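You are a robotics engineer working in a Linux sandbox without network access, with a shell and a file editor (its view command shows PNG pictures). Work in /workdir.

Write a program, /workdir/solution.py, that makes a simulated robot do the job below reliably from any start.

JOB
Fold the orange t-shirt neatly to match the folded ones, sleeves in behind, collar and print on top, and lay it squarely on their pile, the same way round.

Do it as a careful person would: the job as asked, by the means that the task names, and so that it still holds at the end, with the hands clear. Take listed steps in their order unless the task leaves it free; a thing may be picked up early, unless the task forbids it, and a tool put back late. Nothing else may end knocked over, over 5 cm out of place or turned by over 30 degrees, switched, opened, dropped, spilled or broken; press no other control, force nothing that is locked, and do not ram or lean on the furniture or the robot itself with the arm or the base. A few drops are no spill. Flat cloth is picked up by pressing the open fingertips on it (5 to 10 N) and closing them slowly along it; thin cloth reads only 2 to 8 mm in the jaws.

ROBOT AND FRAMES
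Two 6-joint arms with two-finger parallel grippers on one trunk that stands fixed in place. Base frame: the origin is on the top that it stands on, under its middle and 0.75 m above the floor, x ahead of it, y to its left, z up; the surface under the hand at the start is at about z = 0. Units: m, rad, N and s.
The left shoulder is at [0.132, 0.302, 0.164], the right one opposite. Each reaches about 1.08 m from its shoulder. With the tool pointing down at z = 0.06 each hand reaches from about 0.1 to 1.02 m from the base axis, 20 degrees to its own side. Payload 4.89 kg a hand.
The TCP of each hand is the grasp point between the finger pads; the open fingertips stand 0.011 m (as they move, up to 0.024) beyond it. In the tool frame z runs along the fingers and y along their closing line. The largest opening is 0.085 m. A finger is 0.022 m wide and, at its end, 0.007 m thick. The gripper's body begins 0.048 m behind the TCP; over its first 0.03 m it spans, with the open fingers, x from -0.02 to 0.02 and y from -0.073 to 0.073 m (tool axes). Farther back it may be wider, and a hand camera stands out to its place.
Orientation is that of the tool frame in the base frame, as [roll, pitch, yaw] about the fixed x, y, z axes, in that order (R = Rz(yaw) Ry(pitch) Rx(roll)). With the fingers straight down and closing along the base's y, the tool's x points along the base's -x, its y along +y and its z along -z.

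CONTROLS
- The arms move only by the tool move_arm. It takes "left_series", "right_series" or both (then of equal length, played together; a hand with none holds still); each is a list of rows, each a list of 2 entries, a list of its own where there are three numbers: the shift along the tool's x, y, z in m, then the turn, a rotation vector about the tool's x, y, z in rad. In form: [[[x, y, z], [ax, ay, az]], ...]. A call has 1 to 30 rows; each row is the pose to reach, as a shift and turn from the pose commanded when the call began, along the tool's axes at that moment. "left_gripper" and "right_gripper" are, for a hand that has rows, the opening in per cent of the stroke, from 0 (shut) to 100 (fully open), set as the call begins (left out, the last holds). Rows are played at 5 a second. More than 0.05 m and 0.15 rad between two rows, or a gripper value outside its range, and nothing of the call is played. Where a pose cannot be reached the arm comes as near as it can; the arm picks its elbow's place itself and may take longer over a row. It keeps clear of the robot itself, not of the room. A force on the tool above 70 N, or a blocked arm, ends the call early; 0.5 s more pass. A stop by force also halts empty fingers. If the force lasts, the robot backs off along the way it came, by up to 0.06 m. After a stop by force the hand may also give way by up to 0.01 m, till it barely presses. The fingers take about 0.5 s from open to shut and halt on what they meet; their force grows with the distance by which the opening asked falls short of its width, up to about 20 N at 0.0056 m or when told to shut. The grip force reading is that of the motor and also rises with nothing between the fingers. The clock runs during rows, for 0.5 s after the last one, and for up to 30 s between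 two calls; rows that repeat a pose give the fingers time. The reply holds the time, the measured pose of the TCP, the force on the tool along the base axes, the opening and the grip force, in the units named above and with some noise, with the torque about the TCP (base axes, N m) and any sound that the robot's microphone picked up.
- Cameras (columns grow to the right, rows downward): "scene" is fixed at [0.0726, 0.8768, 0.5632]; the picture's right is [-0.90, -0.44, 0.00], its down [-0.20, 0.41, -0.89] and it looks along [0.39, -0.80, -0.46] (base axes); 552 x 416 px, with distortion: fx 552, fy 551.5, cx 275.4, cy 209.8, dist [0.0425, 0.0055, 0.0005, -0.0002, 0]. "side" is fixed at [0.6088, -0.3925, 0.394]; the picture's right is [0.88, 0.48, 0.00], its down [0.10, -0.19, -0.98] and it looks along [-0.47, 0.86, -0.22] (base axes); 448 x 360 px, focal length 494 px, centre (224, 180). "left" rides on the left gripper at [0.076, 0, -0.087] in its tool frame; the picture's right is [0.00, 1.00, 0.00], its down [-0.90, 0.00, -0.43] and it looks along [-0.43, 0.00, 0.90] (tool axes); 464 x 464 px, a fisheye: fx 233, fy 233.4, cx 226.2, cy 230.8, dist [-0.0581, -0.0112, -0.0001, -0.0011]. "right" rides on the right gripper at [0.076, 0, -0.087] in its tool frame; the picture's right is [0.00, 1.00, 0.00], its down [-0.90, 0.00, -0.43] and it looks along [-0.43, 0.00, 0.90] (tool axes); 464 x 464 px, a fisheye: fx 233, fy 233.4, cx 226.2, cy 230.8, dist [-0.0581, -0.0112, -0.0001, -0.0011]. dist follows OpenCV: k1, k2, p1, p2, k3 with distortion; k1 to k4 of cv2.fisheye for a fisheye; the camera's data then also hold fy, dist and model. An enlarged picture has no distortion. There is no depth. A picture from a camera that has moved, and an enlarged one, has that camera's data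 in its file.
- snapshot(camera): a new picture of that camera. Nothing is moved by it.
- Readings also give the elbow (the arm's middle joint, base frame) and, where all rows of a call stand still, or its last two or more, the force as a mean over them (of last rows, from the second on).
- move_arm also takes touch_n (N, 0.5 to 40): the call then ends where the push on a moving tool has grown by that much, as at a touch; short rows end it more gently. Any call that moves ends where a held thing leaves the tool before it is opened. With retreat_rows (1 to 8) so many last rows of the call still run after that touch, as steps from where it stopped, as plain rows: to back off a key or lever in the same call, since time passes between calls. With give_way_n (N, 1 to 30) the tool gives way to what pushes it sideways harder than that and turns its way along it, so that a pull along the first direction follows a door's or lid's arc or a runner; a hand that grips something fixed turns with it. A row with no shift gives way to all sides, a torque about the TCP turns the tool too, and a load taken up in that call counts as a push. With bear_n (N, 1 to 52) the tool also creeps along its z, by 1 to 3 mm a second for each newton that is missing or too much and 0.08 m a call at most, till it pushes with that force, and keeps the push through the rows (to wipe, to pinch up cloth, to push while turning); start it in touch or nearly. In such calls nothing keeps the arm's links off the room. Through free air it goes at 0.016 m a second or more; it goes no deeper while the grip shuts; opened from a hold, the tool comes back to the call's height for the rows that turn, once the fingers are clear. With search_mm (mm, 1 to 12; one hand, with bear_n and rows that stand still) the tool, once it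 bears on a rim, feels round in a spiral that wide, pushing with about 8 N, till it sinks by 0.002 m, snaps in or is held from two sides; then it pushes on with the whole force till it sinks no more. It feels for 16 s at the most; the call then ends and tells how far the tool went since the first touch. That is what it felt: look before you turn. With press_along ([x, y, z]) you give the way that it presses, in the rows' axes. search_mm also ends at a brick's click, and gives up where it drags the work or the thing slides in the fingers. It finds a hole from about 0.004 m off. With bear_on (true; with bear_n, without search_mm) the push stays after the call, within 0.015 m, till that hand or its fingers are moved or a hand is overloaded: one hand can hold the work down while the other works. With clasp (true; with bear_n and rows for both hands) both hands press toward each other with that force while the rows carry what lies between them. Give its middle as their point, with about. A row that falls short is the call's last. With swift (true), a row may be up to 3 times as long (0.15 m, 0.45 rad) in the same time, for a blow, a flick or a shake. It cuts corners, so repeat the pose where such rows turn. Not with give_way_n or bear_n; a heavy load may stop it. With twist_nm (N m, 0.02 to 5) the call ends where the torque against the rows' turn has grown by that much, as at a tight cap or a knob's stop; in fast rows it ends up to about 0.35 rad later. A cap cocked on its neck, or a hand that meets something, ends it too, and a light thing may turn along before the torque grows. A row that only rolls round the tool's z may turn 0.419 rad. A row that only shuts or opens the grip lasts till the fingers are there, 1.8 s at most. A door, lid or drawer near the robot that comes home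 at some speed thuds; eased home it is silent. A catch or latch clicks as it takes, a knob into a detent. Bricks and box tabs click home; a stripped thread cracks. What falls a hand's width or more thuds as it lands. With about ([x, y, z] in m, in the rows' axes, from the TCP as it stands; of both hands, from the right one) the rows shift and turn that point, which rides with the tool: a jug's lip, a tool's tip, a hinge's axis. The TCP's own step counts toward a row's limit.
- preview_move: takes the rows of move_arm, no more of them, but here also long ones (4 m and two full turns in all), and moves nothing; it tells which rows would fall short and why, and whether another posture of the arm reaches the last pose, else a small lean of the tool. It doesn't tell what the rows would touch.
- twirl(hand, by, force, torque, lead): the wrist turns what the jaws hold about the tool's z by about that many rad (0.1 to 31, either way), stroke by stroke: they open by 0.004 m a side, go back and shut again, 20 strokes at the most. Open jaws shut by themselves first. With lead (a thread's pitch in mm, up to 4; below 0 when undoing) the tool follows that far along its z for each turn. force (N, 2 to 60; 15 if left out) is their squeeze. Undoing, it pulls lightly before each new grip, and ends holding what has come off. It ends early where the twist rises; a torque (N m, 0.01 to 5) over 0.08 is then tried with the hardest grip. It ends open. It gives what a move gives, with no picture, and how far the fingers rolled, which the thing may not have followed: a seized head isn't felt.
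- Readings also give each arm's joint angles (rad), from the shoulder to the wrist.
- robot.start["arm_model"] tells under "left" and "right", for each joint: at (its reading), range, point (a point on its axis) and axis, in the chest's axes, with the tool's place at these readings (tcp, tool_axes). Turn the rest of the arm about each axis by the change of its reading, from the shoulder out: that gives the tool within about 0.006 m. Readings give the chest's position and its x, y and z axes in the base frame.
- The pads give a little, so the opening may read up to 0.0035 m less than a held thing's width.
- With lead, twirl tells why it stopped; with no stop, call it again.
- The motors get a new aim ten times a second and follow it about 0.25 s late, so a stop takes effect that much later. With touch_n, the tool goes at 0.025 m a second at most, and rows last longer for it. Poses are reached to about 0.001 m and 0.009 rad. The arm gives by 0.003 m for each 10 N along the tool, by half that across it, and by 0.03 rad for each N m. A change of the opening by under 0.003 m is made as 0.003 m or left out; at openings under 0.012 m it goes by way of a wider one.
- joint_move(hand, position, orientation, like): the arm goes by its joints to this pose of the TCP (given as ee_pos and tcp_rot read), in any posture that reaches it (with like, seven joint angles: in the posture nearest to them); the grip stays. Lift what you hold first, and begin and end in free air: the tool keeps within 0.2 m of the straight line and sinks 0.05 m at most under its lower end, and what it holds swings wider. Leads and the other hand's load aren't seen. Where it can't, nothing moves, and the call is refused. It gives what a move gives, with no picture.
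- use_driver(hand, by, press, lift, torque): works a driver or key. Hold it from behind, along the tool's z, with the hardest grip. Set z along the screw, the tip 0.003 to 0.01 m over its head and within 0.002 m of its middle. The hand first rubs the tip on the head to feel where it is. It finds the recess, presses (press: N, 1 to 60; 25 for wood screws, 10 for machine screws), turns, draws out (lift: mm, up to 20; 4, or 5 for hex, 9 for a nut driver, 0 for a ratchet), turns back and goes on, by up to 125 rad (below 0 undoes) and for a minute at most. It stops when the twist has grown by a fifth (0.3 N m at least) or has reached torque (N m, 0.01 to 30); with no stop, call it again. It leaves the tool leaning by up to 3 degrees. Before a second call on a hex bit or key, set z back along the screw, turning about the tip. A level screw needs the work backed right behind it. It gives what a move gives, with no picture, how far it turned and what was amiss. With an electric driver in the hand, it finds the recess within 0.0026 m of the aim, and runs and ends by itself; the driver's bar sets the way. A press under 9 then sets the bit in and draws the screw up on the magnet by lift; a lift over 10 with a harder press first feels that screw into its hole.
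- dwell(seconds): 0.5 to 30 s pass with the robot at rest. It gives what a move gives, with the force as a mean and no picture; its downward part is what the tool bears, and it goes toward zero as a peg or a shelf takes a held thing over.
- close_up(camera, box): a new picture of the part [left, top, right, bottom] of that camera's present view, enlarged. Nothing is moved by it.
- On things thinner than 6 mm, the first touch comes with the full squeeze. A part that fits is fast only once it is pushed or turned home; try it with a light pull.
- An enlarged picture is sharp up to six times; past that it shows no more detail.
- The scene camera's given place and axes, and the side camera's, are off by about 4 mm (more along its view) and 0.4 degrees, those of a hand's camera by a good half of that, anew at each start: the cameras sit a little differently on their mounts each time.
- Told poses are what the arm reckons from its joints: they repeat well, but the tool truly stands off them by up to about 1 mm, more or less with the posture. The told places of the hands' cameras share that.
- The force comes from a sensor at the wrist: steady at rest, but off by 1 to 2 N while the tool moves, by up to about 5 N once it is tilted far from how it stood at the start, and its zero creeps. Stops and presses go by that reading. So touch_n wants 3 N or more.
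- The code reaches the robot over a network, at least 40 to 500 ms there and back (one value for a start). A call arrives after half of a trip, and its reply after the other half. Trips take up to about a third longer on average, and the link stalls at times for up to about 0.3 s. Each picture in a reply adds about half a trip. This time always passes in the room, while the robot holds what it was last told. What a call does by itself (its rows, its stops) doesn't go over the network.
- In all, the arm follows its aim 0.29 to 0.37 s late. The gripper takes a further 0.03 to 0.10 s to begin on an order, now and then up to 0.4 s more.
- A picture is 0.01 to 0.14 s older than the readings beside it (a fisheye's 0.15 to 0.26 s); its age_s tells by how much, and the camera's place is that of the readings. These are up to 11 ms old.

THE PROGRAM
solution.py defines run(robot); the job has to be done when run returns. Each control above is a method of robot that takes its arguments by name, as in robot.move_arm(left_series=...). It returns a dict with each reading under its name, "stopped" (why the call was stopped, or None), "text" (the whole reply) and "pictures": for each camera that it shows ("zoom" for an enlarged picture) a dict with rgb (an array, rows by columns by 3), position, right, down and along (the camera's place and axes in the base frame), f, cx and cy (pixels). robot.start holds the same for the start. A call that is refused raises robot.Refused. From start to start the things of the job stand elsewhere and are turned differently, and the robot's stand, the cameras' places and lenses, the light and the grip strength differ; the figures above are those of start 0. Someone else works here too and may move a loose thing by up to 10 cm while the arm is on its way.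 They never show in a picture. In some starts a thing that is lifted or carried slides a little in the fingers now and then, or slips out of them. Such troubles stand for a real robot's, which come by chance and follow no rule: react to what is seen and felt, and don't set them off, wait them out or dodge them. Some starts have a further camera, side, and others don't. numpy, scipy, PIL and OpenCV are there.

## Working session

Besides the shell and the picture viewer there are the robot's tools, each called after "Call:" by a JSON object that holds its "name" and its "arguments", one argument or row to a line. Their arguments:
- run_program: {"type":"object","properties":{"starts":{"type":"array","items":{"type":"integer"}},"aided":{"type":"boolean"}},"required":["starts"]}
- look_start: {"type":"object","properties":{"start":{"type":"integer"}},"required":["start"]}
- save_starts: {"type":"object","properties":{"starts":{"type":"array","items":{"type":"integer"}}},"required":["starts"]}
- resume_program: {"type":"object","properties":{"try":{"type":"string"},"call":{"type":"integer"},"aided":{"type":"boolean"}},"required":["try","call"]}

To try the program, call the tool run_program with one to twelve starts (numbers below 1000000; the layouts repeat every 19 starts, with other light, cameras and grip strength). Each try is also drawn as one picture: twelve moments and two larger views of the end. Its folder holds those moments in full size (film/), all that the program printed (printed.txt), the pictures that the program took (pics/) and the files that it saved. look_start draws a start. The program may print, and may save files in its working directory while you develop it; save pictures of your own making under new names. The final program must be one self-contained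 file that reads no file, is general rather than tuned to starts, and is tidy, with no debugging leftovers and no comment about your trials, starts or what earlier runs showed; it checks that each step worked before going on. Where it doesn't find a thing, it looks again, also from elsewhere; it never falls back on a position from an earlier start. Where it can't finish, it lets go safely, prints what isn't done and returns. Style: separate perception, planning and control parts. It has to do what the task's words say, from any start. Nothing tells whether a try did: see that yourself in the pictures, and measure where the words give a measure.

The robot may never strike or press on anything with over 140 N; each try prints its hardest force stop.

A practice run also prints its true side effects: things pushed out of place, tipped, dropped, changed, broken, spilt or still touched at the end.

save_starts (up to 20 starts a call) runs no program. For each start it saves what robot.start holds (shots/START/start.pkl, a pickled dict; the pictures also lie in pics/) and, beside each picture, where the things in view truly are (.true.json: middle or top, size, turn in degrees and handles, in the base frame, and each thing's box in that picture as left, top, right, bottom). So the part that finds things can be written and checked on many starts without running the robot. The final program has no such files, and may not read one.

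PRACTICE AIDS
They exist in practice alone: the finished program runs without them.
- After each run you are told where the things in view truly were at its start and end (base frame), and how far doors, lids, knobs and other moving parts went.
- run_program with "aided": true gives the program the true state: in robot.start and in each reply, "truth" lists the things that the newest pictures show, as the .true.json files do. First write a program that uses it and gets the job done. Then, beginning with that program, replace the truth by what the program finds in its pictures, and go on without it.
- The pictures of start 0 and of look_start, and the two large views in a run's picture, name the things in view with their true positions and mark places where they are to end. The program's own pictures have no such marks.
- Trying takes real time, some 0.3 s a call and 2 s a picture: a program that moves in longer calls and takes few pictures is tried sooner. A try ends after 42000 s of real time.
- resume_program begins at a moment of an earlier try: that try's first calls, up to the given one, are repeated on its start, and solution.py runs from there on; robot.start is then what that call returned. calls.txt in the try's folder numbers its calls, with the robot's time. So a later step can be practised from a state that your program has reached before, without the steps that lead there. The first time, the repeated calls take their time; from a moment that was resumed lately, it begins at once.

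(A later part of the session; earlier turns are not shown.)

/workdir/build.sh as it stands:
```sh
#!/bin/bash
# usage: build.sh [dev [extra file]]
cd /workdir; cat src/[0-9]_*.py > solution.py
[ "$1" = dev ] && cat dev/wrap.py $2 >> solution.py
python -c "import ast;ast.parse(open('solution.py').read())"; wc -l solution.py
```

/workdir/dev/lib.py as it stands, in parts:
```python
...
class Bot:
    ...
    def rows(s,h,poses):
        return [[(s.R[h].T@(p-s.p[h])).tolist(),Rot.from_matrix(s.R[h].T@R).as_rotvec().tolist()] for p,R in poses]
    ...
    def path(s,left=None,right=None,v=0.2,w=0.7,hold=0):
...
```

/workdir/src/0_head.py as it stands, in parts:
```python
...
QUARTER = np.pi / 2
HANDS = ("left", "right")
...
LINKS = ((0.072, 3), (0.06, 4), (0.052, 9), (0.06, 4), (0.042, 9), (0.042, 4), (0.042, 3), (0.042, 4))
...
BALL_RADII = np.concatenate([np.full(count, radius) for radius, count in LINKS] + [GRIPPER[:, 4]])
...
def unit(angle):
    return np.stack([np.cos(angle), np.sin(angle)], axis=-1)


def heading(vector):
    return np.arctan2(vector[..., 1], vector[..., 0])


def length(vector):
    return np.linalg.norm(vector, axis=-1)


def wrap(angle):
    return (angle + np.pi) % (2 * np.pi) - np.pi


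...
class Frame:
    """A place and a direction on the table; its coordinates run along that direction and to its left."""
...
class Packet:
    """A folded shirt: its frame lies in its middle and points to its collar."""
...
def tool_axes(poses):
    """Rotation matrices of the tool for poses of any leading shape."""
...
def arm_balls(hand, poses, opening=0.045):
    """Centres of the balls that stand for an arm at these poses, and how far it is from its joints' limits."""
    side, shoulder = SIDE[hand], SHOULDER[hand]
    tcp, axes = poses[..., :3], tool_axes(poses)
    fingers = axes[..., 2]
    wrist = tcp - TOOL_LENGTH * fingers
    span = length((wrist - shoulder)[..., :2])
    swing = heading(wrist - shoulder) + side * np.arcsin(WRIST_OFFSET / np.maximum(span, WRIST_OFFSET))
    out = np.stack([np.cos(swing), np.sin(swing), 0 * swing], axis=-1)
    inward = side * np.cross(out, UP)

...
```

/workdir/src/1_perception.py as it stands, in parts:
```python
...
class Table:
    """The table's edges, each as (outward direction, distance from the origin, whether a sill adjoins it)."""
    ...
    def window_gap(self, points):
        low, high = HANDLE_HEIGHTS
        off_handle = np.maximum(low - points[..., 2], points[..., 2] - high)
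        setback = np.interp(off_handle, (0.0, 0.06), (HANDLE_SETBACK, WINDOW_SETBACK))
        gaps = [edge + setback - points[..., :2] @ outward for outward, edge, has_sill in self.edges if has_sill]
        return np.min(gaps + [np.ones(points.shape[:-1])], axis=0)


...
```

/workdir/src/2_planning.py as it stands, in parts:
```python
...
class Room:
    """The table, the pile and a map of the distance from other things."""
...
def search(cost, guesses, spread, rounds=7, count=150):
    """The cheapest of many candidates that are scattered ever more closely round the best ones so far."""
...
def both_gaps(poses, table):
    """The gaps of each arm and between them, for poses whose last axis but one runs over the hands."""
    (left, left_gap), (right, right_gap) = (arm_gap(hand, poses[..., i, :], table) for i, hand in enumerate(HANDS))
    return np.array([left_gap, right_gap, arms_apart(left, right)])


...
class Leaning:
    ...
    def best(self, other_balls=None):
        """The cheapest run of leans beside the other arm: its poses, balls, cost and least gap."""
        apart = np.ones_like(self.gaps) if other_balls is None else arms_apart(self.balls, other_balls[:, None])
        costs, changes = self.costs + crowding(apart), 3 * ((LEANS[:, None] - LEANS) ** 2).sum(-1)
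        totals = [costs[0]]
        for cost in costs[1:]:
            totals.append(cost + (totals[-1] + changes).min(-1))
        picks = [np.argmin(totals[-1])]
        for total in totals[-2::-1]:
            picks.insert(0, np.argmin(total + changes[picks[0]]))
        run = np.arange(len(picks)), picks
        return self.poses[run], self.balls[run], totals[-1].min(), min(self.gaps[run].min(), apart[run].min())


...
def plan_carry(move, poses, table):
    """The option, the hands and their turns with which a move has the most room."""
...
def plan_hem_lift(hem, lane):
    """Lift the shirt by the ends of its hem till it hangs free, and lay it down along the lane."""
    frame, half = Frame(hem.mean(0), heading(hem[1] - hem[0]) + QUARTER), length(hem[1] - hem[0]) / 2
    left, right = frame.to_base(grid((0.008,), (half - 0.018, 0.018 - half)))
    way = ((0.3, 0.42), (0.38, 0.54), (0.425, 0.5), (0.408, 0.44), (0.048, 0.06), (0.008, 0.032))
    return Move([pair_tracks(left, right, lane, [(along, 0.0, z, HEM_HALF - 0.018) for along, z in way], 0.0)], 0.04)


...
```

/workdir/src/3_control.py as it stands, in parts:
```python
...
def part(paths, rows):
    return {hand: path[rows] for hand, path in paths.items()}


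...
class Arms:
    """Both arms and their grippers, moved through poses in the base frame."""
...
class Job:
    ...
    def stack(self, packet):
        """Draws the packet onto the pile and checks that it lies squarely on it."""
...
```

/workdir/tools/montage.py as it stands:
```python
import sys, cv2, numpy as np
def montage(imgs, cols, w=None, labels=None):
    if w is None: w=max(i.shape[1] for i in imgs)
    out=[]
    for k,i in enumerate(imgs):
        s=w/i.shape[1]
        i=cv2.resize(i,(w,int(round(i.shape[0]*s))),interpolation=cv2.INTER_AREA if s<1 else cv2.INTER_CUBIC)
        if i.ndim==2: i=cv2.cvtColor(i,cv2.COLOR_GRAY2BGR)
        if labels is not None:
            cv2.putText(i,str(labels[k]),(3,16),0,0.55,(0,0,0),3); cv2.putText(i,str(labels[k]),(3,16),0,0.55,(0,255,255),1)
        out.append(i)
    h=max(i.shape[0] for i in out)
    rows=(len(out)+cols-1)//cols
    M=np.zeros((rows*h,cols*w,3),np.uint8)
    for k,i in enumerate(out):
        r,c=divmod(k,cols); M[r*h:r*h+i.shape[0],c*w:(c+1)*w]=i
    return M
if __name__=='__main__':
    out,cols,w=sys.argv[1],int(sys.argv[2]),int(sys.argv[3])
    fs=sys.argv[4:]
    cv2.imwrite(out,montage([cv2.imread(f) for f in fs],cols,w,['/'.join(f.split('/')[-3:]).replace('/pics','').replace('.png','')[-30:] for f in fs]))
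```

View /workdir/viz/a.png

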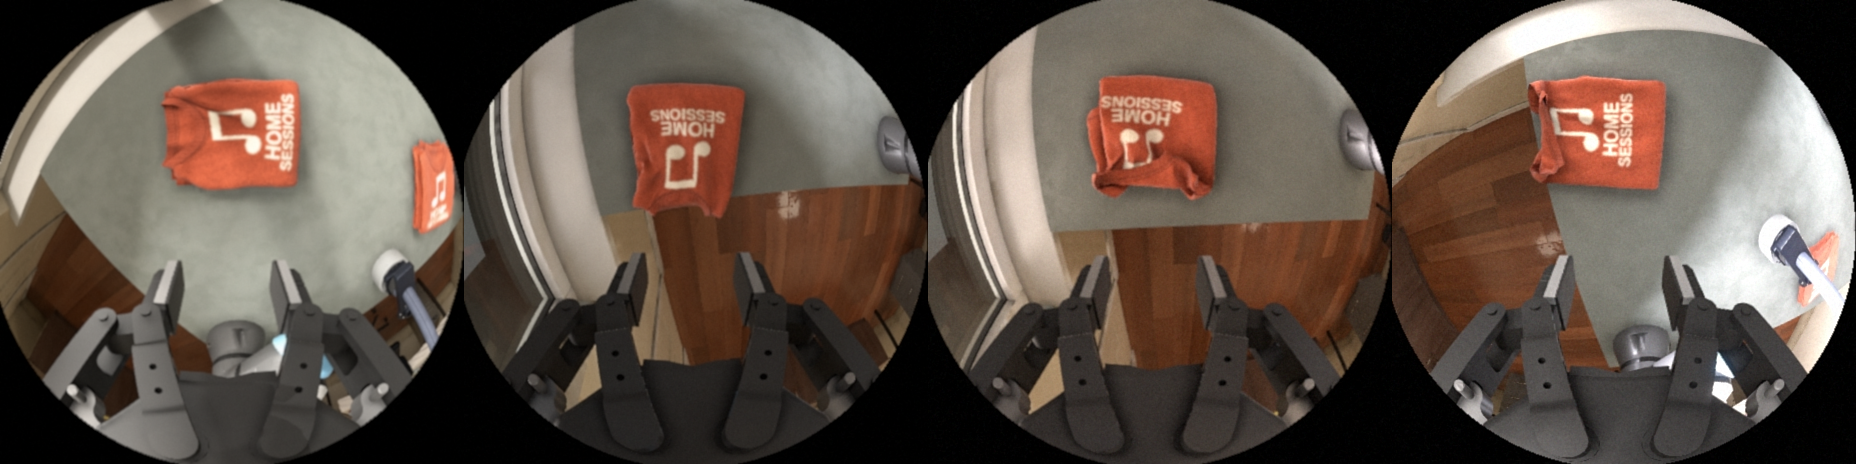

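```bash
cd /workdir; export OMP_NUM_THREADS=1 OPENBLAS_NUM_THREADS=1; cat > dev/t9.py <<'EOF'
exec(open('/workdir/dev/t7.py').read().split("if __name__=='__main__':\n  for i in map")[0])
import pickle
np.set_printoptions(precision=3,suppress=True,linewidth=170)
def load(d):
    e,o,a,sz,cl,lo,la=pickle.load(open('/workdir/runs/%s/room.pkl'%d,'rb')); return Room(Table(e),Packet(Frame(o,a),sz),cl.astype(np.float32)),Frame(lo,la)
poses={'left':np.array([0.36,0.36,0.42,0,0,0]),'right':np.array([0.3,0.04,0.42,0,0,0])}
def near(L,R,n=4):
    a,b=arm_balls('left',L)[0],arm_balls('right',R)[0]; d=length(a[:,None]-b)-BALL_RADII[:,None]-BALL_RADII
    return [(int(i),int(j),round(float(d[i,j]),3)) for i,j in zip(*np.unravel_index(np.argsort(d,axis=None)[:n],d.shape))]
if __name__=='__main__':
    room,lane=load('018_start69'); print(lane)
    c=plan_carry(plan_hem_lift(np.array([(0.5,0.35),(0.235,0.2)]),lane),poses,room.table)
    for k in(-4,-3,-2,-1): print(c.paths['left'][k],c.paths['right'][k],near(c.paths['left'][k],c.paths['right'][k]))
    print(near(c.paths['left'][-3],c.paths['right'][-2]),near(c.paths['left'][-2],c.paths['right'][-3]))
    L=np.array([0.46,-0.098,0.036,np.radians(37),-0.08,-0.06]);R=np.array([0.567,-0.007,0.052,np.radians(37),0.24,0.18]); print('73',near(L,R))
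    room,lane=load('018_start72'); R=np.array([0.422,-0.174,0.084,np.radians(-45),-0.07,0.07]); b=arm_balls('right',R)[0]
    n,d,_=[e for e in room.table.edges if e[2]][0]
    for i in range(14,36): print(i,b[i],'beyond edge %.3f'%(b[i,:2]@n-d+BALL_RADII[i]),'along %.3f'%(b[i,:2]@unit(heading(n)+QUARTER)),'gap %.3f'%(room.table.window_gap(b[i])-BALL_RADII[i]))
EOF
python dev/t9.py; python - <<'EOF'
import json,glob
for s in (15,3,1,12):
    for f in sorted(glob.glob('/workdir/shots/%d/pics/*.true.json'%s)):
        for t in json.load(open(f)) if isinstance(json.load(open(f)),list) else json.load(open(f)).get('things',[]):
            if 'window' in t['name'] or 'sash' in t['name']: print(s,f.split('/')[-1],{k:v for k,v in t.items() if k!='box'})
EOF
```

```text
Frame(origin=array([0.327, 0.327]), angle=np.float64(-0.9015748039181314))
[ 0.464  0.375  0.06  -0.902  0.     0.   ] [0.249 0.205 0.06  2.24  0.    0.   ] [(6, 39, 0.069), (6, 49, 0.076), (6, 38, 0.077), (6, 48, 0.078)]
[ 0.439  0.406  0.032 -0.902 -0.016 -0.14 ] [0.224 0.236 0.032 2.24  0.    0.   ] [(6, 39, 0.035), (6, 38, 0.036), (9, 35, 0.041), (9, 36, 0.043)]
[ 0.427  0.422  0.072 -0.902  0.046 -0.219] [ 0.212  0.252  0.072  2.24   0.062 -0.078] [(6, 48, 0.025), (6, 39, 0.028), (6, 49, 0.028), (6, 47, 0.038)]
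[ 0.427  0.422  0.132 -0.902  0.046 -0.219] [ 0.212  0.252  0.132  2.24   0.062 -0.078] [(6, 47, 0.026), (6, 48, 0.027), (6, 46, 0.031), (6, 49, 0.037)]
[(6, 48, 0.024), (6, 39, 0.027), (6, 49, 0.027), (6, 47, 0.037)] [(6, 39, 0.036), (6, 38, 0.037), (6, 49, 0.048), (7, 39, 0.05)]
73 [(28, 33, 0.023), (29, 33, 0.024), (29, 32, 0.026), (28, 32, 0.027)]
14 [ 0.036 -0.282  0.535] beyond edge -0.157 along -0.174 gap 0.290
15 [ 0.039 -0.281  0.588] beyond edge -0.156 along -0.171 gap 0.289
16 [ 0.035 -0.27   0.588] beyond edge -0.159 along -0.166 gap 0.292
17 [ 0.052 -0.317  0.588] beyond edge -0.113 along -0.187 gap 0.246
18 [ 0.068 -0.364  0.588] beyond edge -0.068 along -0.209 gap 0.201
19 [ 0.085 -0.411  0.588] beyond edge -0.023 along -0.231 gap 0.156
20 [ 0.083 -0.405  0.588] beyond edge -0.048 along -0.228 gap 0.181
21 [ 0.116 -0.393  0.555] beyond edge -0.032 along -0.196 gap 0.165
22 [ 0.15  -0.381  0.521] beyond edge -0.017 along -0.163 gap 0.150
23 [ 0.184 -0.369  0.488] beyond edge -0.001 along -0.131 gap 0.116
24 [ 0.218 -0.357  0.454] beyond edge 0.014 along -0.099 gap 0.086
25 [ 0.251 -0.345  0.421] beyond edge 0.030 along -0.067 gap 0.070
26 [ 0.285 -0.334  0.387] beyond edge 0.045 along -0.034 gap 0.055
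27 [ 0.319 -0.322  0.354] beyond edge 0.061 along -0.002 gap 0.039
28 [ 0.353 -0.31   0.321] beyond edge 0.076 along 0.030 gap 0.024
29 [ 0.358 -0.326  0.321] beyond edge 0.092 along 0.023 gap 0.008
30 [ 0.343 -0.281  0.321] beyond edge 0.049 along 0.044 gap 0.051
31 [ 0.327 -0.235  0.321] beyond edge 0.005 along 0.065 gap 0.095
32 [ 0.311 -0.19   0.321] beyond edge -0.038 along 0.085 gap 0.138
33 [ 0.297 -0.195  0.32 ] beyond edge -0.044 along 0.072 gap 0.144
34 [ 0.351 -0.176  0.322] beyond edge -0.020 along 0.124 gap 0.120
35 [ 0.405 -0.157  0.325] beyond edge 0.005 along 0.175 gap 0.095
15 000_left.true.json {'name': 'window handle', 'centre': [0.414, -0.334, 0.377], 'handles': [[0.408, -0.329, 0.338]], 'moves': 'turns', 'axis': [-0.71, 0.71, 0.0], 'pivot': [0.438, -0.359, 0.418], 'now': 0.0, 'shut_open': [0.0, 90.0]}
15 000_right.true.json {'name': 'window handle', 'centre': [0.414, -0.334, 0.377], 'handles': [[0.408, -0.329, 0.338]], 'moves': 'turns', 'axis': [-0.71, 0.71, 0.0], 'pivot': [0.438, -0.359, 0.418], 'now': 0.0, 'shut_open': [0.0, 90.0]}
15 000_scene.true.json {'name': 'window handle', 'centre': [0.414, -0.334, 0.377], 'handles': [[0.408, -0.329, 0.338]], 'moves': 'turns', 'axis': [-0.71, 0.71, 0.0], 'pivot': [0.438, -0.359, 0.418], 'now': 0.0, 'shut_open': [0.0, 90.0]}
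15 000_side.true.json {'name': 'window handle', 'centre': [0.414, -0.334, 0.377], 'handles': [[0.408, -0.329, 0.338]], 'moves': 'turns', 'axis': [-0.71, 0.71, 0.0], 'pivot': [0.438, -0.359, 0.418], 'now': 0.0, 'shut_open': [0.0, 90.0]}
```

View /workdir/runs/018_start72/film/07_92s.png

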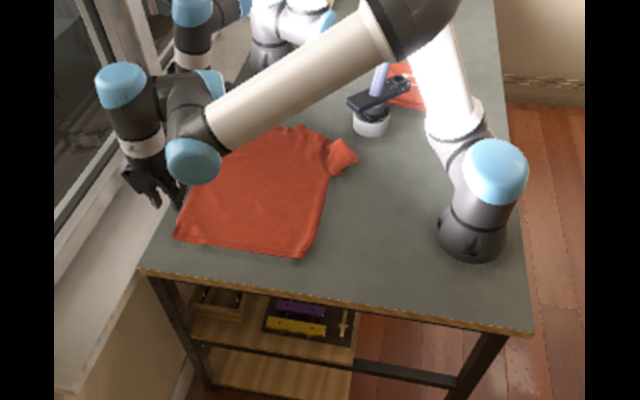

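```bash
cd /workdir; export OMP_NUM_THREADS=1 OPENBLAS_NUM_THREADS=1; cat > dev/cal.py <<'EOF'

def _resume(robot):
    import pickle
    arms=Arms(robot); rng=np.random.default_rng(int(_os.getcwd().split('start')[-1])); table=Table([]); out=[]; t0=_time.time()
    home=np.array([arms.poses[h] for h in HANDS])
    while len(out)<250 and _time.time()-t0<500:
        n=400; c=np.c_[rng.uniform(0.15,0.62,n),rng.uniform(-0.25,0.35,n)]; a=rng.uniform(-0.3,np.pi+0.3,n); d=rng.uniform(0.05,0.16,n); z=rng.choice([0.03,0.1,0.25,0.45],n)
        P=np.zeros((n,2,6)); P[:,0,:2]=c+d[:,None]*unit(a); P[:,1,:2]=c-d[:,None]*unit(a); P[:,:,2]=z[:,None]
        P[:,:,3]=wrap(a[:,None]+QUARTER*rng.integers(0,4,(n,2))); P[:,:,4:]=rng.normal(0,0.15,(n,2,2))
        g=both_gaps(P,table); ok=(g[0]>0.03)&(g[1]>0.03)&(g[2]>-0.005)&(g[2]<0.05)&(np.abs(P[:,:,3])<2.5).all(-1)
        for p in P[ok][:12]:
            for k in range(30):
                q=p.copy(); q[:,:3]+=rng.normal(0,0.05,(2,3)); q[:,2]=np.abs(q[:,2])
                if both_gaps(q,table).min()>0.06 and both_gaps(np.linspace(home,q,12),table).min()>0.045 and both_gaps(np.linspace(q,p,6),table)[2].argmin()==5: break
            else: continue
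            call={}
            for i,h in enumerate(HANDS):
                ax=tool_axes(home[i]); rows=np.array([q[i],p[i]])
                call[h+'_series']=np.stack([(rows[:,:3]-home[i,:3])@ax,Rotation.from_matrix(ax.T@tool_axes(rows)).as_rotvec()],1).tolist()
            try: r=robot.preview_move(**call)
            except Exception as e: continue
            out.append((q,p,r['text']))
    pickle.dump(out,open('cal.pkl','wb')); print(len(out))
EOF
./build.sh dev dev/cal.py
```

```text
1320 solution.py
```

Call:
{"name": "run_program", "arguments": {
  "starts": [0,1],
  "aided": true
}}

```text
start 0: the program ran to its end; ended at 68 s after 255 calls; force stops 0; side effects: none; picture: runs/019_start0/film.png
truly, at the start (base frame, m): orange t-shirt middle [0.285, 0.34, 0.034], its own corners (two of the hem, then the upper outer ends) [[0.365, 0.335, 0.001], [0.293, 0.332, 0.001], [0.243, 0.441, 0.001], [0.331, 0.273, 0.001]], the middle of its top edge [0.206, 0.361, 0.01], 18% lying open; window handle middle [0.779, 0.006, 0.377], turned to 0.0 degrees (shut 0.0, open 90.0)
truly, at the end (base frame, m): orange t-shirt middle [0.285, 0.34, 0.034], its own corners (two of the hem, then the upper outer ends) [[0.365, 0.335, 0.001], [0.293, 0.332, 0.001], [0.243, 0.441, 0.001], [0.331, 0.273, 0.001]], the middle of its top edge [0.206, 0.361, 0.01], 18% lying open; window handle middle [0.779, 0.006, 0.377], turned to 0.0 degrees (shut 0.0, open 90.0)
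truly, parts that move: window handle turns from 0 (shut) to 90 (open) degrees: 0 at the start, 0 to 0 on the way, 0 at the end
255
208 s real, t=0

start 1: the program ran to its end; ended at 38 s after 252 calls; force stops 0; side effects: none; picture: runs/019_start1/film.png
truly, at the start (base frame, m): orange t-shirt middle [0.376, 0.096, 0.034], its own corners (two of the hem, then the upper outer ends) [[0.44, 0.049, 0.001], [0.378, 0.085, 0.001], [0.396, 0.204, 0.001], [0.378, 0.015, 0.001]], the middle of its top edge [0.32, 0.157, 0.01], 18% lying open
truly, at the end (base frame, m): orange t-shirt middle [0.376, 0.096, 0.034], its own corners (two of the hem, then the upper outer ends) [[0.44, 0.049, 0.001], [0.378, 0.085, 0.001], [0.396, 0.204, 0.001], [0.378, 0.015, 0.001]], the middle of its top edge [0.32, 0.157, 0.01], 18% lying open
252
151 s real, t=0
```

```bash
cd /workdir; export OMP_NUM_THREADS=1 OPENBLAS_NUM_THREADS=1; cat > dev/t10.py <<'EOF'
exec(open('/workdir/src/0_head.py').read())
import pickle,re,collections
D=sum([pickle.load(open('/workdir/runs/019_start%d/cal.pkl'%s,'rb')) for s in(0,1)],[])
print(collections.Counter(re.sub(r'[-\d.]+','#',t)[:200] for q,p,t in D).most_common(6))
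names=['foot','shoulder','upper','elbow','fore','wrist1','wrist2','tool']; part=np.concatenate([[n]*c for n,(r,c) in zip(names,LINKS)]+[['finger','finger','finger','body','body']*2+['cam']*2])
R=collections.defaultdict(list)
for q,p,t in D:
    if 'row 1' in t or 'body' in t: continue
    a,b=arm_balls('left',p[0],0.085)[0],arm_balls('right',p[1],0.085)[0]; d=length(a[:,None]-b)-BALL_RADII[:,None]-BALL_RADII
    i,j=np.unravel_index(d.argmin(),d.shape); R[tuple(sorted((part[i],part[j])))].append((d.min(),'other arm' in t))
for k,v in sorted(R.items(),key=lambda kv:-len(kv[1])):
    print(k,len(v),'refused',[round(1000*g) for g,r in sorted(v) if r][-8:],'passed',[round(1000*g) for g,r in sorted(v) if not r][:8])
EOF
python dev/t10.py
```

```text
[('every row is in reach', 481), ('left hand would fall short: row # (row #: the arm would meet the other arm; short by # m and # rad; another posture of the arm reaches the last pose)', 8), ('left hand would fall short: row # (row #: the arm would meet the other arm; short by # m and # rad; no clear posture reaches the last pose from here; it does with the tool turned by [#, #, #] rad abou', 7), ('right hand would fall short: row # (row #: the arm would meet the other arm; short by # m and # rad; another posture of the arm reaches the last pose)', 4), ('right hand would fall short: row # (row #: the arm would meet the other arm; short by # m and # rad; no clear posture reaches the last pose from here; it does with the tool turned by [#, #, #] rad abo', 3), ('right hand would fall short: row # (row #: the arm would meet the other arm; short by # m and # rad; no clear posture reaches the last pose from here)', 2)]
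(np.str_('body'), np.str_('cam')) 94 refused [] passed [-11, -9, -9, -9, -9, -8, -8, -7]
(np.str_('tool'), np.str_('wrist2')) 91 refused [-5, -2, -2, -2, 0, 4, 5, 9] passed [-5, -3, -1, 1, 4, 4, 4, 5]
(np.str_('finger'), np.str_('finger')) 55 refused [] passed [-18, -18, -17, -16, -14, -13, -12, -10]
(np.str_('cam'), np.str_('tool')) 54 refused [] passed [-4, -4, -2, -2, -2, -1, 0, 1]
(np.str_('wrist2'), np.str_('wrist2')) 46 refused [-4, -2, 1] passed [-4, -2, 4, 7, 7, 8, 8, 9]
(np.str_('body'), np.str_('body')) 40 refused [] passed [-14, -13, -11, -11, -8, -5, -3, -2]
(np.str_('body'), np.str_('finger')) 26 refused [] passed [-15, -12, -10, -6, -5, -2, 1, 3]
(np.str_('tool'), np.str_('tool')) 18 refused [1] passed [0, 2, 4, 6, 9, 14, 21, 21]
(np.str_('body'), np.str_('tool')) 15 refused [] passed [7, 13, 19, 24, 24, 27, 30, 34]
(np.str_('cam'), np.str_('cam')) 12 refused [] passed [-3, -1, 14, 14, 15, 21, 25, 25]
(np.str_('wrist1'), np.str_('wrist2')) 10 refused [25] passed [4, 9, 10, 19, 21, 27, 37, 46]
(np.str_('tool'), np.str_('wrist1')) 9 refused [-3] passed [-4, -1, 7, 8, 12, 12, 24, 31]
(np.str_('fore'), np.str_('tool')) 8 refused [13, 13] passed [16, 29, 31, 35, 40, 48]
(np.str_('cam'), np.str_('shoulder')) 5 refused [-4] passed [25, 25, 34, 43]
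(np.str_('finger'), np.str_('upper')) 4 refused [-17, 12, 12] passed [32]
(np.str_('tool'), np.str_('upper')) 4 refused [-4] passed [23, 37, 43]
(np.str_('finger'), np.str_('shoulder')) 3 refused [-1] passed [28, 29]
(np.str_('cam'), np.str_('upper')) 2 refused [] passed [-4, 50]
(np.str_('body'), np.str_('shoulder')) 2 refused [1, 20] passed []
(np.str_('fore'), np.str_('wrist2')) 2 refused [26] passed [42]
(np.str_('elbow'), np.str_('wrist1')) 1 refused [] passed [19]
(np.str_('elbow'), np.str_('tool')) 1 refused [] passed [35]
(np.str_('upper'), np.str_('wrist1')) 1 refused [] passed [38]
(np.str_('cam'), np.str_('elbow')) 1 refused [8] passed []
(np.str_('elbow'), np.str_('wrist2')) 1 refused [] passed [42]
(np.str_('shoulder'), np.str_('tool')) 1 refused [] passed [38]
(np.str_('cam'), np.str_('finger')) 1 refused [] passed [35]
```

```bash
cd /workdir; cat > tools/frames.py <<'EOF'
# frames.py STEPNAME w cols dirs... : film frames that fall into the carry of this step
import sys,re,glob,cv2
sys.path.insert(0,'/workdir/tools')
from montage import montage
ims=[];lab=[]
for d in sys.argv[4:]:
    L=list(open(d+'/log.txt'))
    for i,l in enumerate(L):
        if l.startswith('STEP '+sys.argv[1]):
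            t0=t1=None
            for x in L[i+1:]:
                m=re.match(r'  #\d+ t=(\S+)',x)
                if m and 'gripper=0.0' in x: t0=float(m[1])
                if x.startswith('  view'): break
                if m: t1=float(m[1])
            for f in sorted(glob.glob(d+'/film/*.png')):
                t=int(re.search(r'_(\d+)s',f.split('/')[-1])[1])
                if t0 and t0<t<=t1: ims.append(cv2.imread(f)[:,54:586]); lab.append('%s +%.0f/%.0f'%(d.split('start')[-1],t-t0,t1-t0))
print(len(ims)); cv2.imwrite('/workdir/viz/a.png',montage(ims,int(sys.argv[3]),int(sys.argv[2]),lab))
EOF
python tools/frames.py plan_hem_lift 440 4 runs/018_start*
```

```text
7
```

View /workdir/viz/a.png

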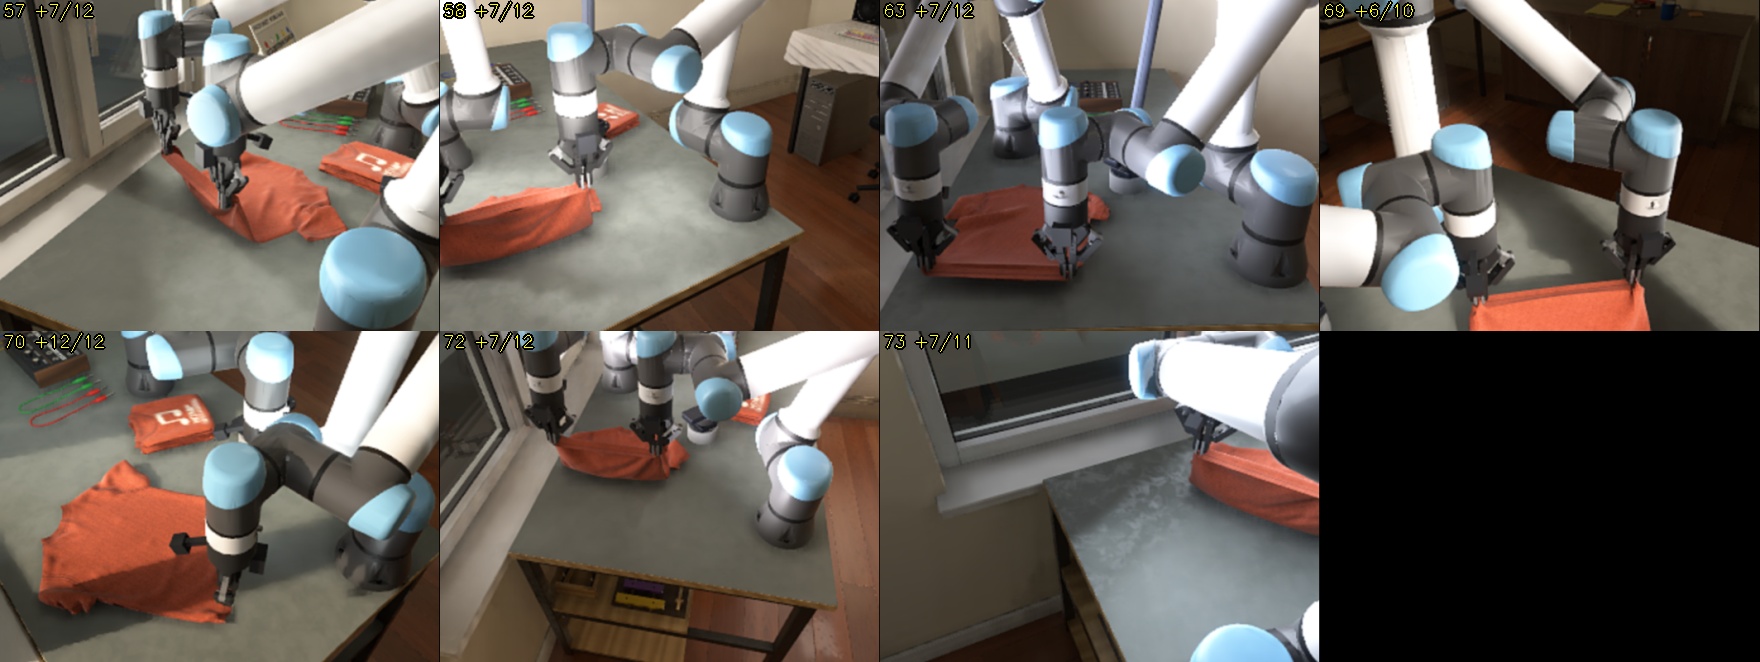

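```bash
cd /workdir; for d in runs/018_start*; do echo $d $(grep "^PILE" $d/log.txt | grep -o "\[.*0.03[0-9]\]" | uniq | tr -d ' ' | tr '\n' ' ') $(grep -c "MOVED" $d/log.txt); done; sed -e 's/NOTE stops so far.*//' runs/018_start62/log.txt | sed -n '/FOUND v03/,$p' | grep -v PILE | cut -c1-230; python tools/top.py 220 2 5 runs/018_start{57,58,60,62,63,64} ; cp viz/a.png viz/b.png;  python tools/top.py 220 2 5 runs/018_start{65,69,70,72,73,74}; python -c "
import cv2,numpy as np
cv2.imwrite('viz/a.png',np.hstack([cv2.imread('viz/b.png'),cv2.imread('viz/a.png')]))"
```

```text
runs/018_start57 [0.115,-0.224,0.031] 0
runs/018_start58 [-0.26,-0.06,0.031] [-0.269,-0.055,0.031] 0
runs/018_start60 [-0.223,-0.031,0.031] [-0.232,-0.019,0.031] 1
runs/018_start62 [0.108,-0.197,0.031] 0
runs/018_start63 [-0.24,-0.024,0.031] 0
runs/018_start64 [-0.286,-0.051,0.031] 0
runs/018_start65 [-0.206,-0.097,0.031] 0
runs/018_start69 [0.185,-0.069,0.031] 0
runs/018_start70 [0.135,-0.206,0.031] 0
runs/018_start72 [-0.198,-0.056,0.031] 0
runs/018_start73 [0.128,-0.183,0.031] 0
runs/018_start74 [-0.269,-0.053,0.031] [-0.271,-0.053,0.031] 0
FOUND v03 #18 c=[0.342, 0.008] area=0.043 span=0.307 unseen=0.00 white=714
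TRUTH c [0.343, 0.013, 0.023] own [[0.329, 0.033, 0.006], [0.373, -0.001, 0.002], [0.445, 0.127, 0.012], [0.298, 0.099, 0.001]] neck [0.403, 0.07, 0.006] open 0.27 top 0.067
FIT () [0.253, 0.042] -21.1 misfit 0.237
STEP plan_corner_lift after #18 t=34
CARRY cost 0.7 gap 0.025 cpu 1.1 r [0.447, 0.08] yaw 163 lean [0.0, 0.0] l [0.335, 0.114] yaw -17 lean [-0.1, 0.03]
  #19 t=39.9 (15s) n=16 left_gripper=58.8 l [0.335, 0.114, 0.116] o=0.0506 F=[0.3, 0.5, -1.2] r [0.447, 0.08, 0.115] o=0.0509 F=[-0.1, 0.5, 0.3] 
  #21 t=42.5 (65s) n=3 left_gripper=58.8 l [0.335, 0.114, 0.025] o=0.0512 F=[-0.9, 0.0, 5.6] r [0.448, 0.08, 0.027] o=0.0499 F=[-1.4, -0.9, 13.1] 
  #22 t=44.2 (95s) n=1 left_gripper=0.0 l [0.336, 0.113, 0.029] o=0.0061 F=[0.4, -0.8, 8.3] r [0.448, 0.08, 0.029] o=0.0067 F=[-1.2, -2.7, 12.5] 
  #23 t=47.6 (238s) n=12 l [0.389, 0.178, 0.479] o=0.0061 F=[0.5, -0.1, -1.9] r [0.506, 0.089, 0.475] o=0.0058 F=[-0.2, 0.8, -0.1] 
  #24 t=53.4 (260s) n=3 touch_n=3.0 l [0.29, 0.252, 0.48] o=0.0061 F=[0.5, -0.4, -0.6] r [0.606, 0.014, 0.48] o=0.0000 F=[-1.3, 0.3, 0.2] STOP stopped in row 3 (right hand): the held thing left the tool; the commanded pose is now 
  #25 t=58.5 (172s) n=21 l [0.183, 0.032, 0.059] o=0.0061 F=[0.2, 0.0, 0.0] r [0.421, -0.153, 0.063] o=0.0000 F=[0.2, 0.4, 0.1] 
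  #26 t=59.9 (43s) n=1 left_gripper=50.0 l [0.184, 0.032, 0.059] o=0.0429 F=[0.1, 0.3, -0.5] r [0.421, -0.153, 0.063] o=0.0432 F=[0.3, 0.6, 0.4] 
  #27 t=61.4 (13s) n=3 l [0.177, 0.014, 0.159] o=0.0429 F=[0.7, 0.7, -1.1] r [0.409, -0.16, 0.16] o=0.0432 F=[0.5, 0.3, -0.4] 
  view right [0.37, 0.13, 0.36, 2.48, -0.03, -0.04] cpu 0.1
  #28 t=64.3 (7s) n=10 left_gripper=58.8 l [0.109, 0.034, 0.419] o=0.0499 F=[-0.1, -0.5, -0.9] r [0.368, 0.13, 0.359] o=0.0499 F=[-0.2, -0.3, 0.5] 
  view right [0.21, 0.23, 0.33, 2.49, 0.0, 0.02] cpu 0.1
  transit cpu 0.5
  #30 t=69.2 (12s) n=15 left_gripper=58.8 l [0.463, 0.198, 0.42] o=0.0499 F=[0.9, 0.6, -0.6] r [0.213, 0.228, 0.326] o=0.0499 F=[0.2, 0.3, -0.1] 
FOUND v04 #31 c=[0.27, 0.187] area=0.063 span=0.420 unseen=0.00 white=34
TRUTH c [0.28, 0.186, 0.015] own [[0.233, 0.319, 0.021], [0.343, 0.316, 0.002], [0.39, 0.272, 0.012], [0.162, 0.065, 0.02]] neck [0.298, 0.135, 0.026] open 0.41 top 0.049
FIT () [0.246, 0.327] -75.7 misfit 0.186
STEP plan_corner_lift after #31 t=69
TROUBLE in plan_carry : the arms have no room to handle the shirt where it lies
  #32 t=72.6 (7s) n=1 l [0.463, 0.198, 0.42] o=0.0499 F=[0.6, 0.7, -0.6] r [0.213, 0.228, 0.326] o=0.0499 F=[0.3, 0.0, -0.1] 
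```

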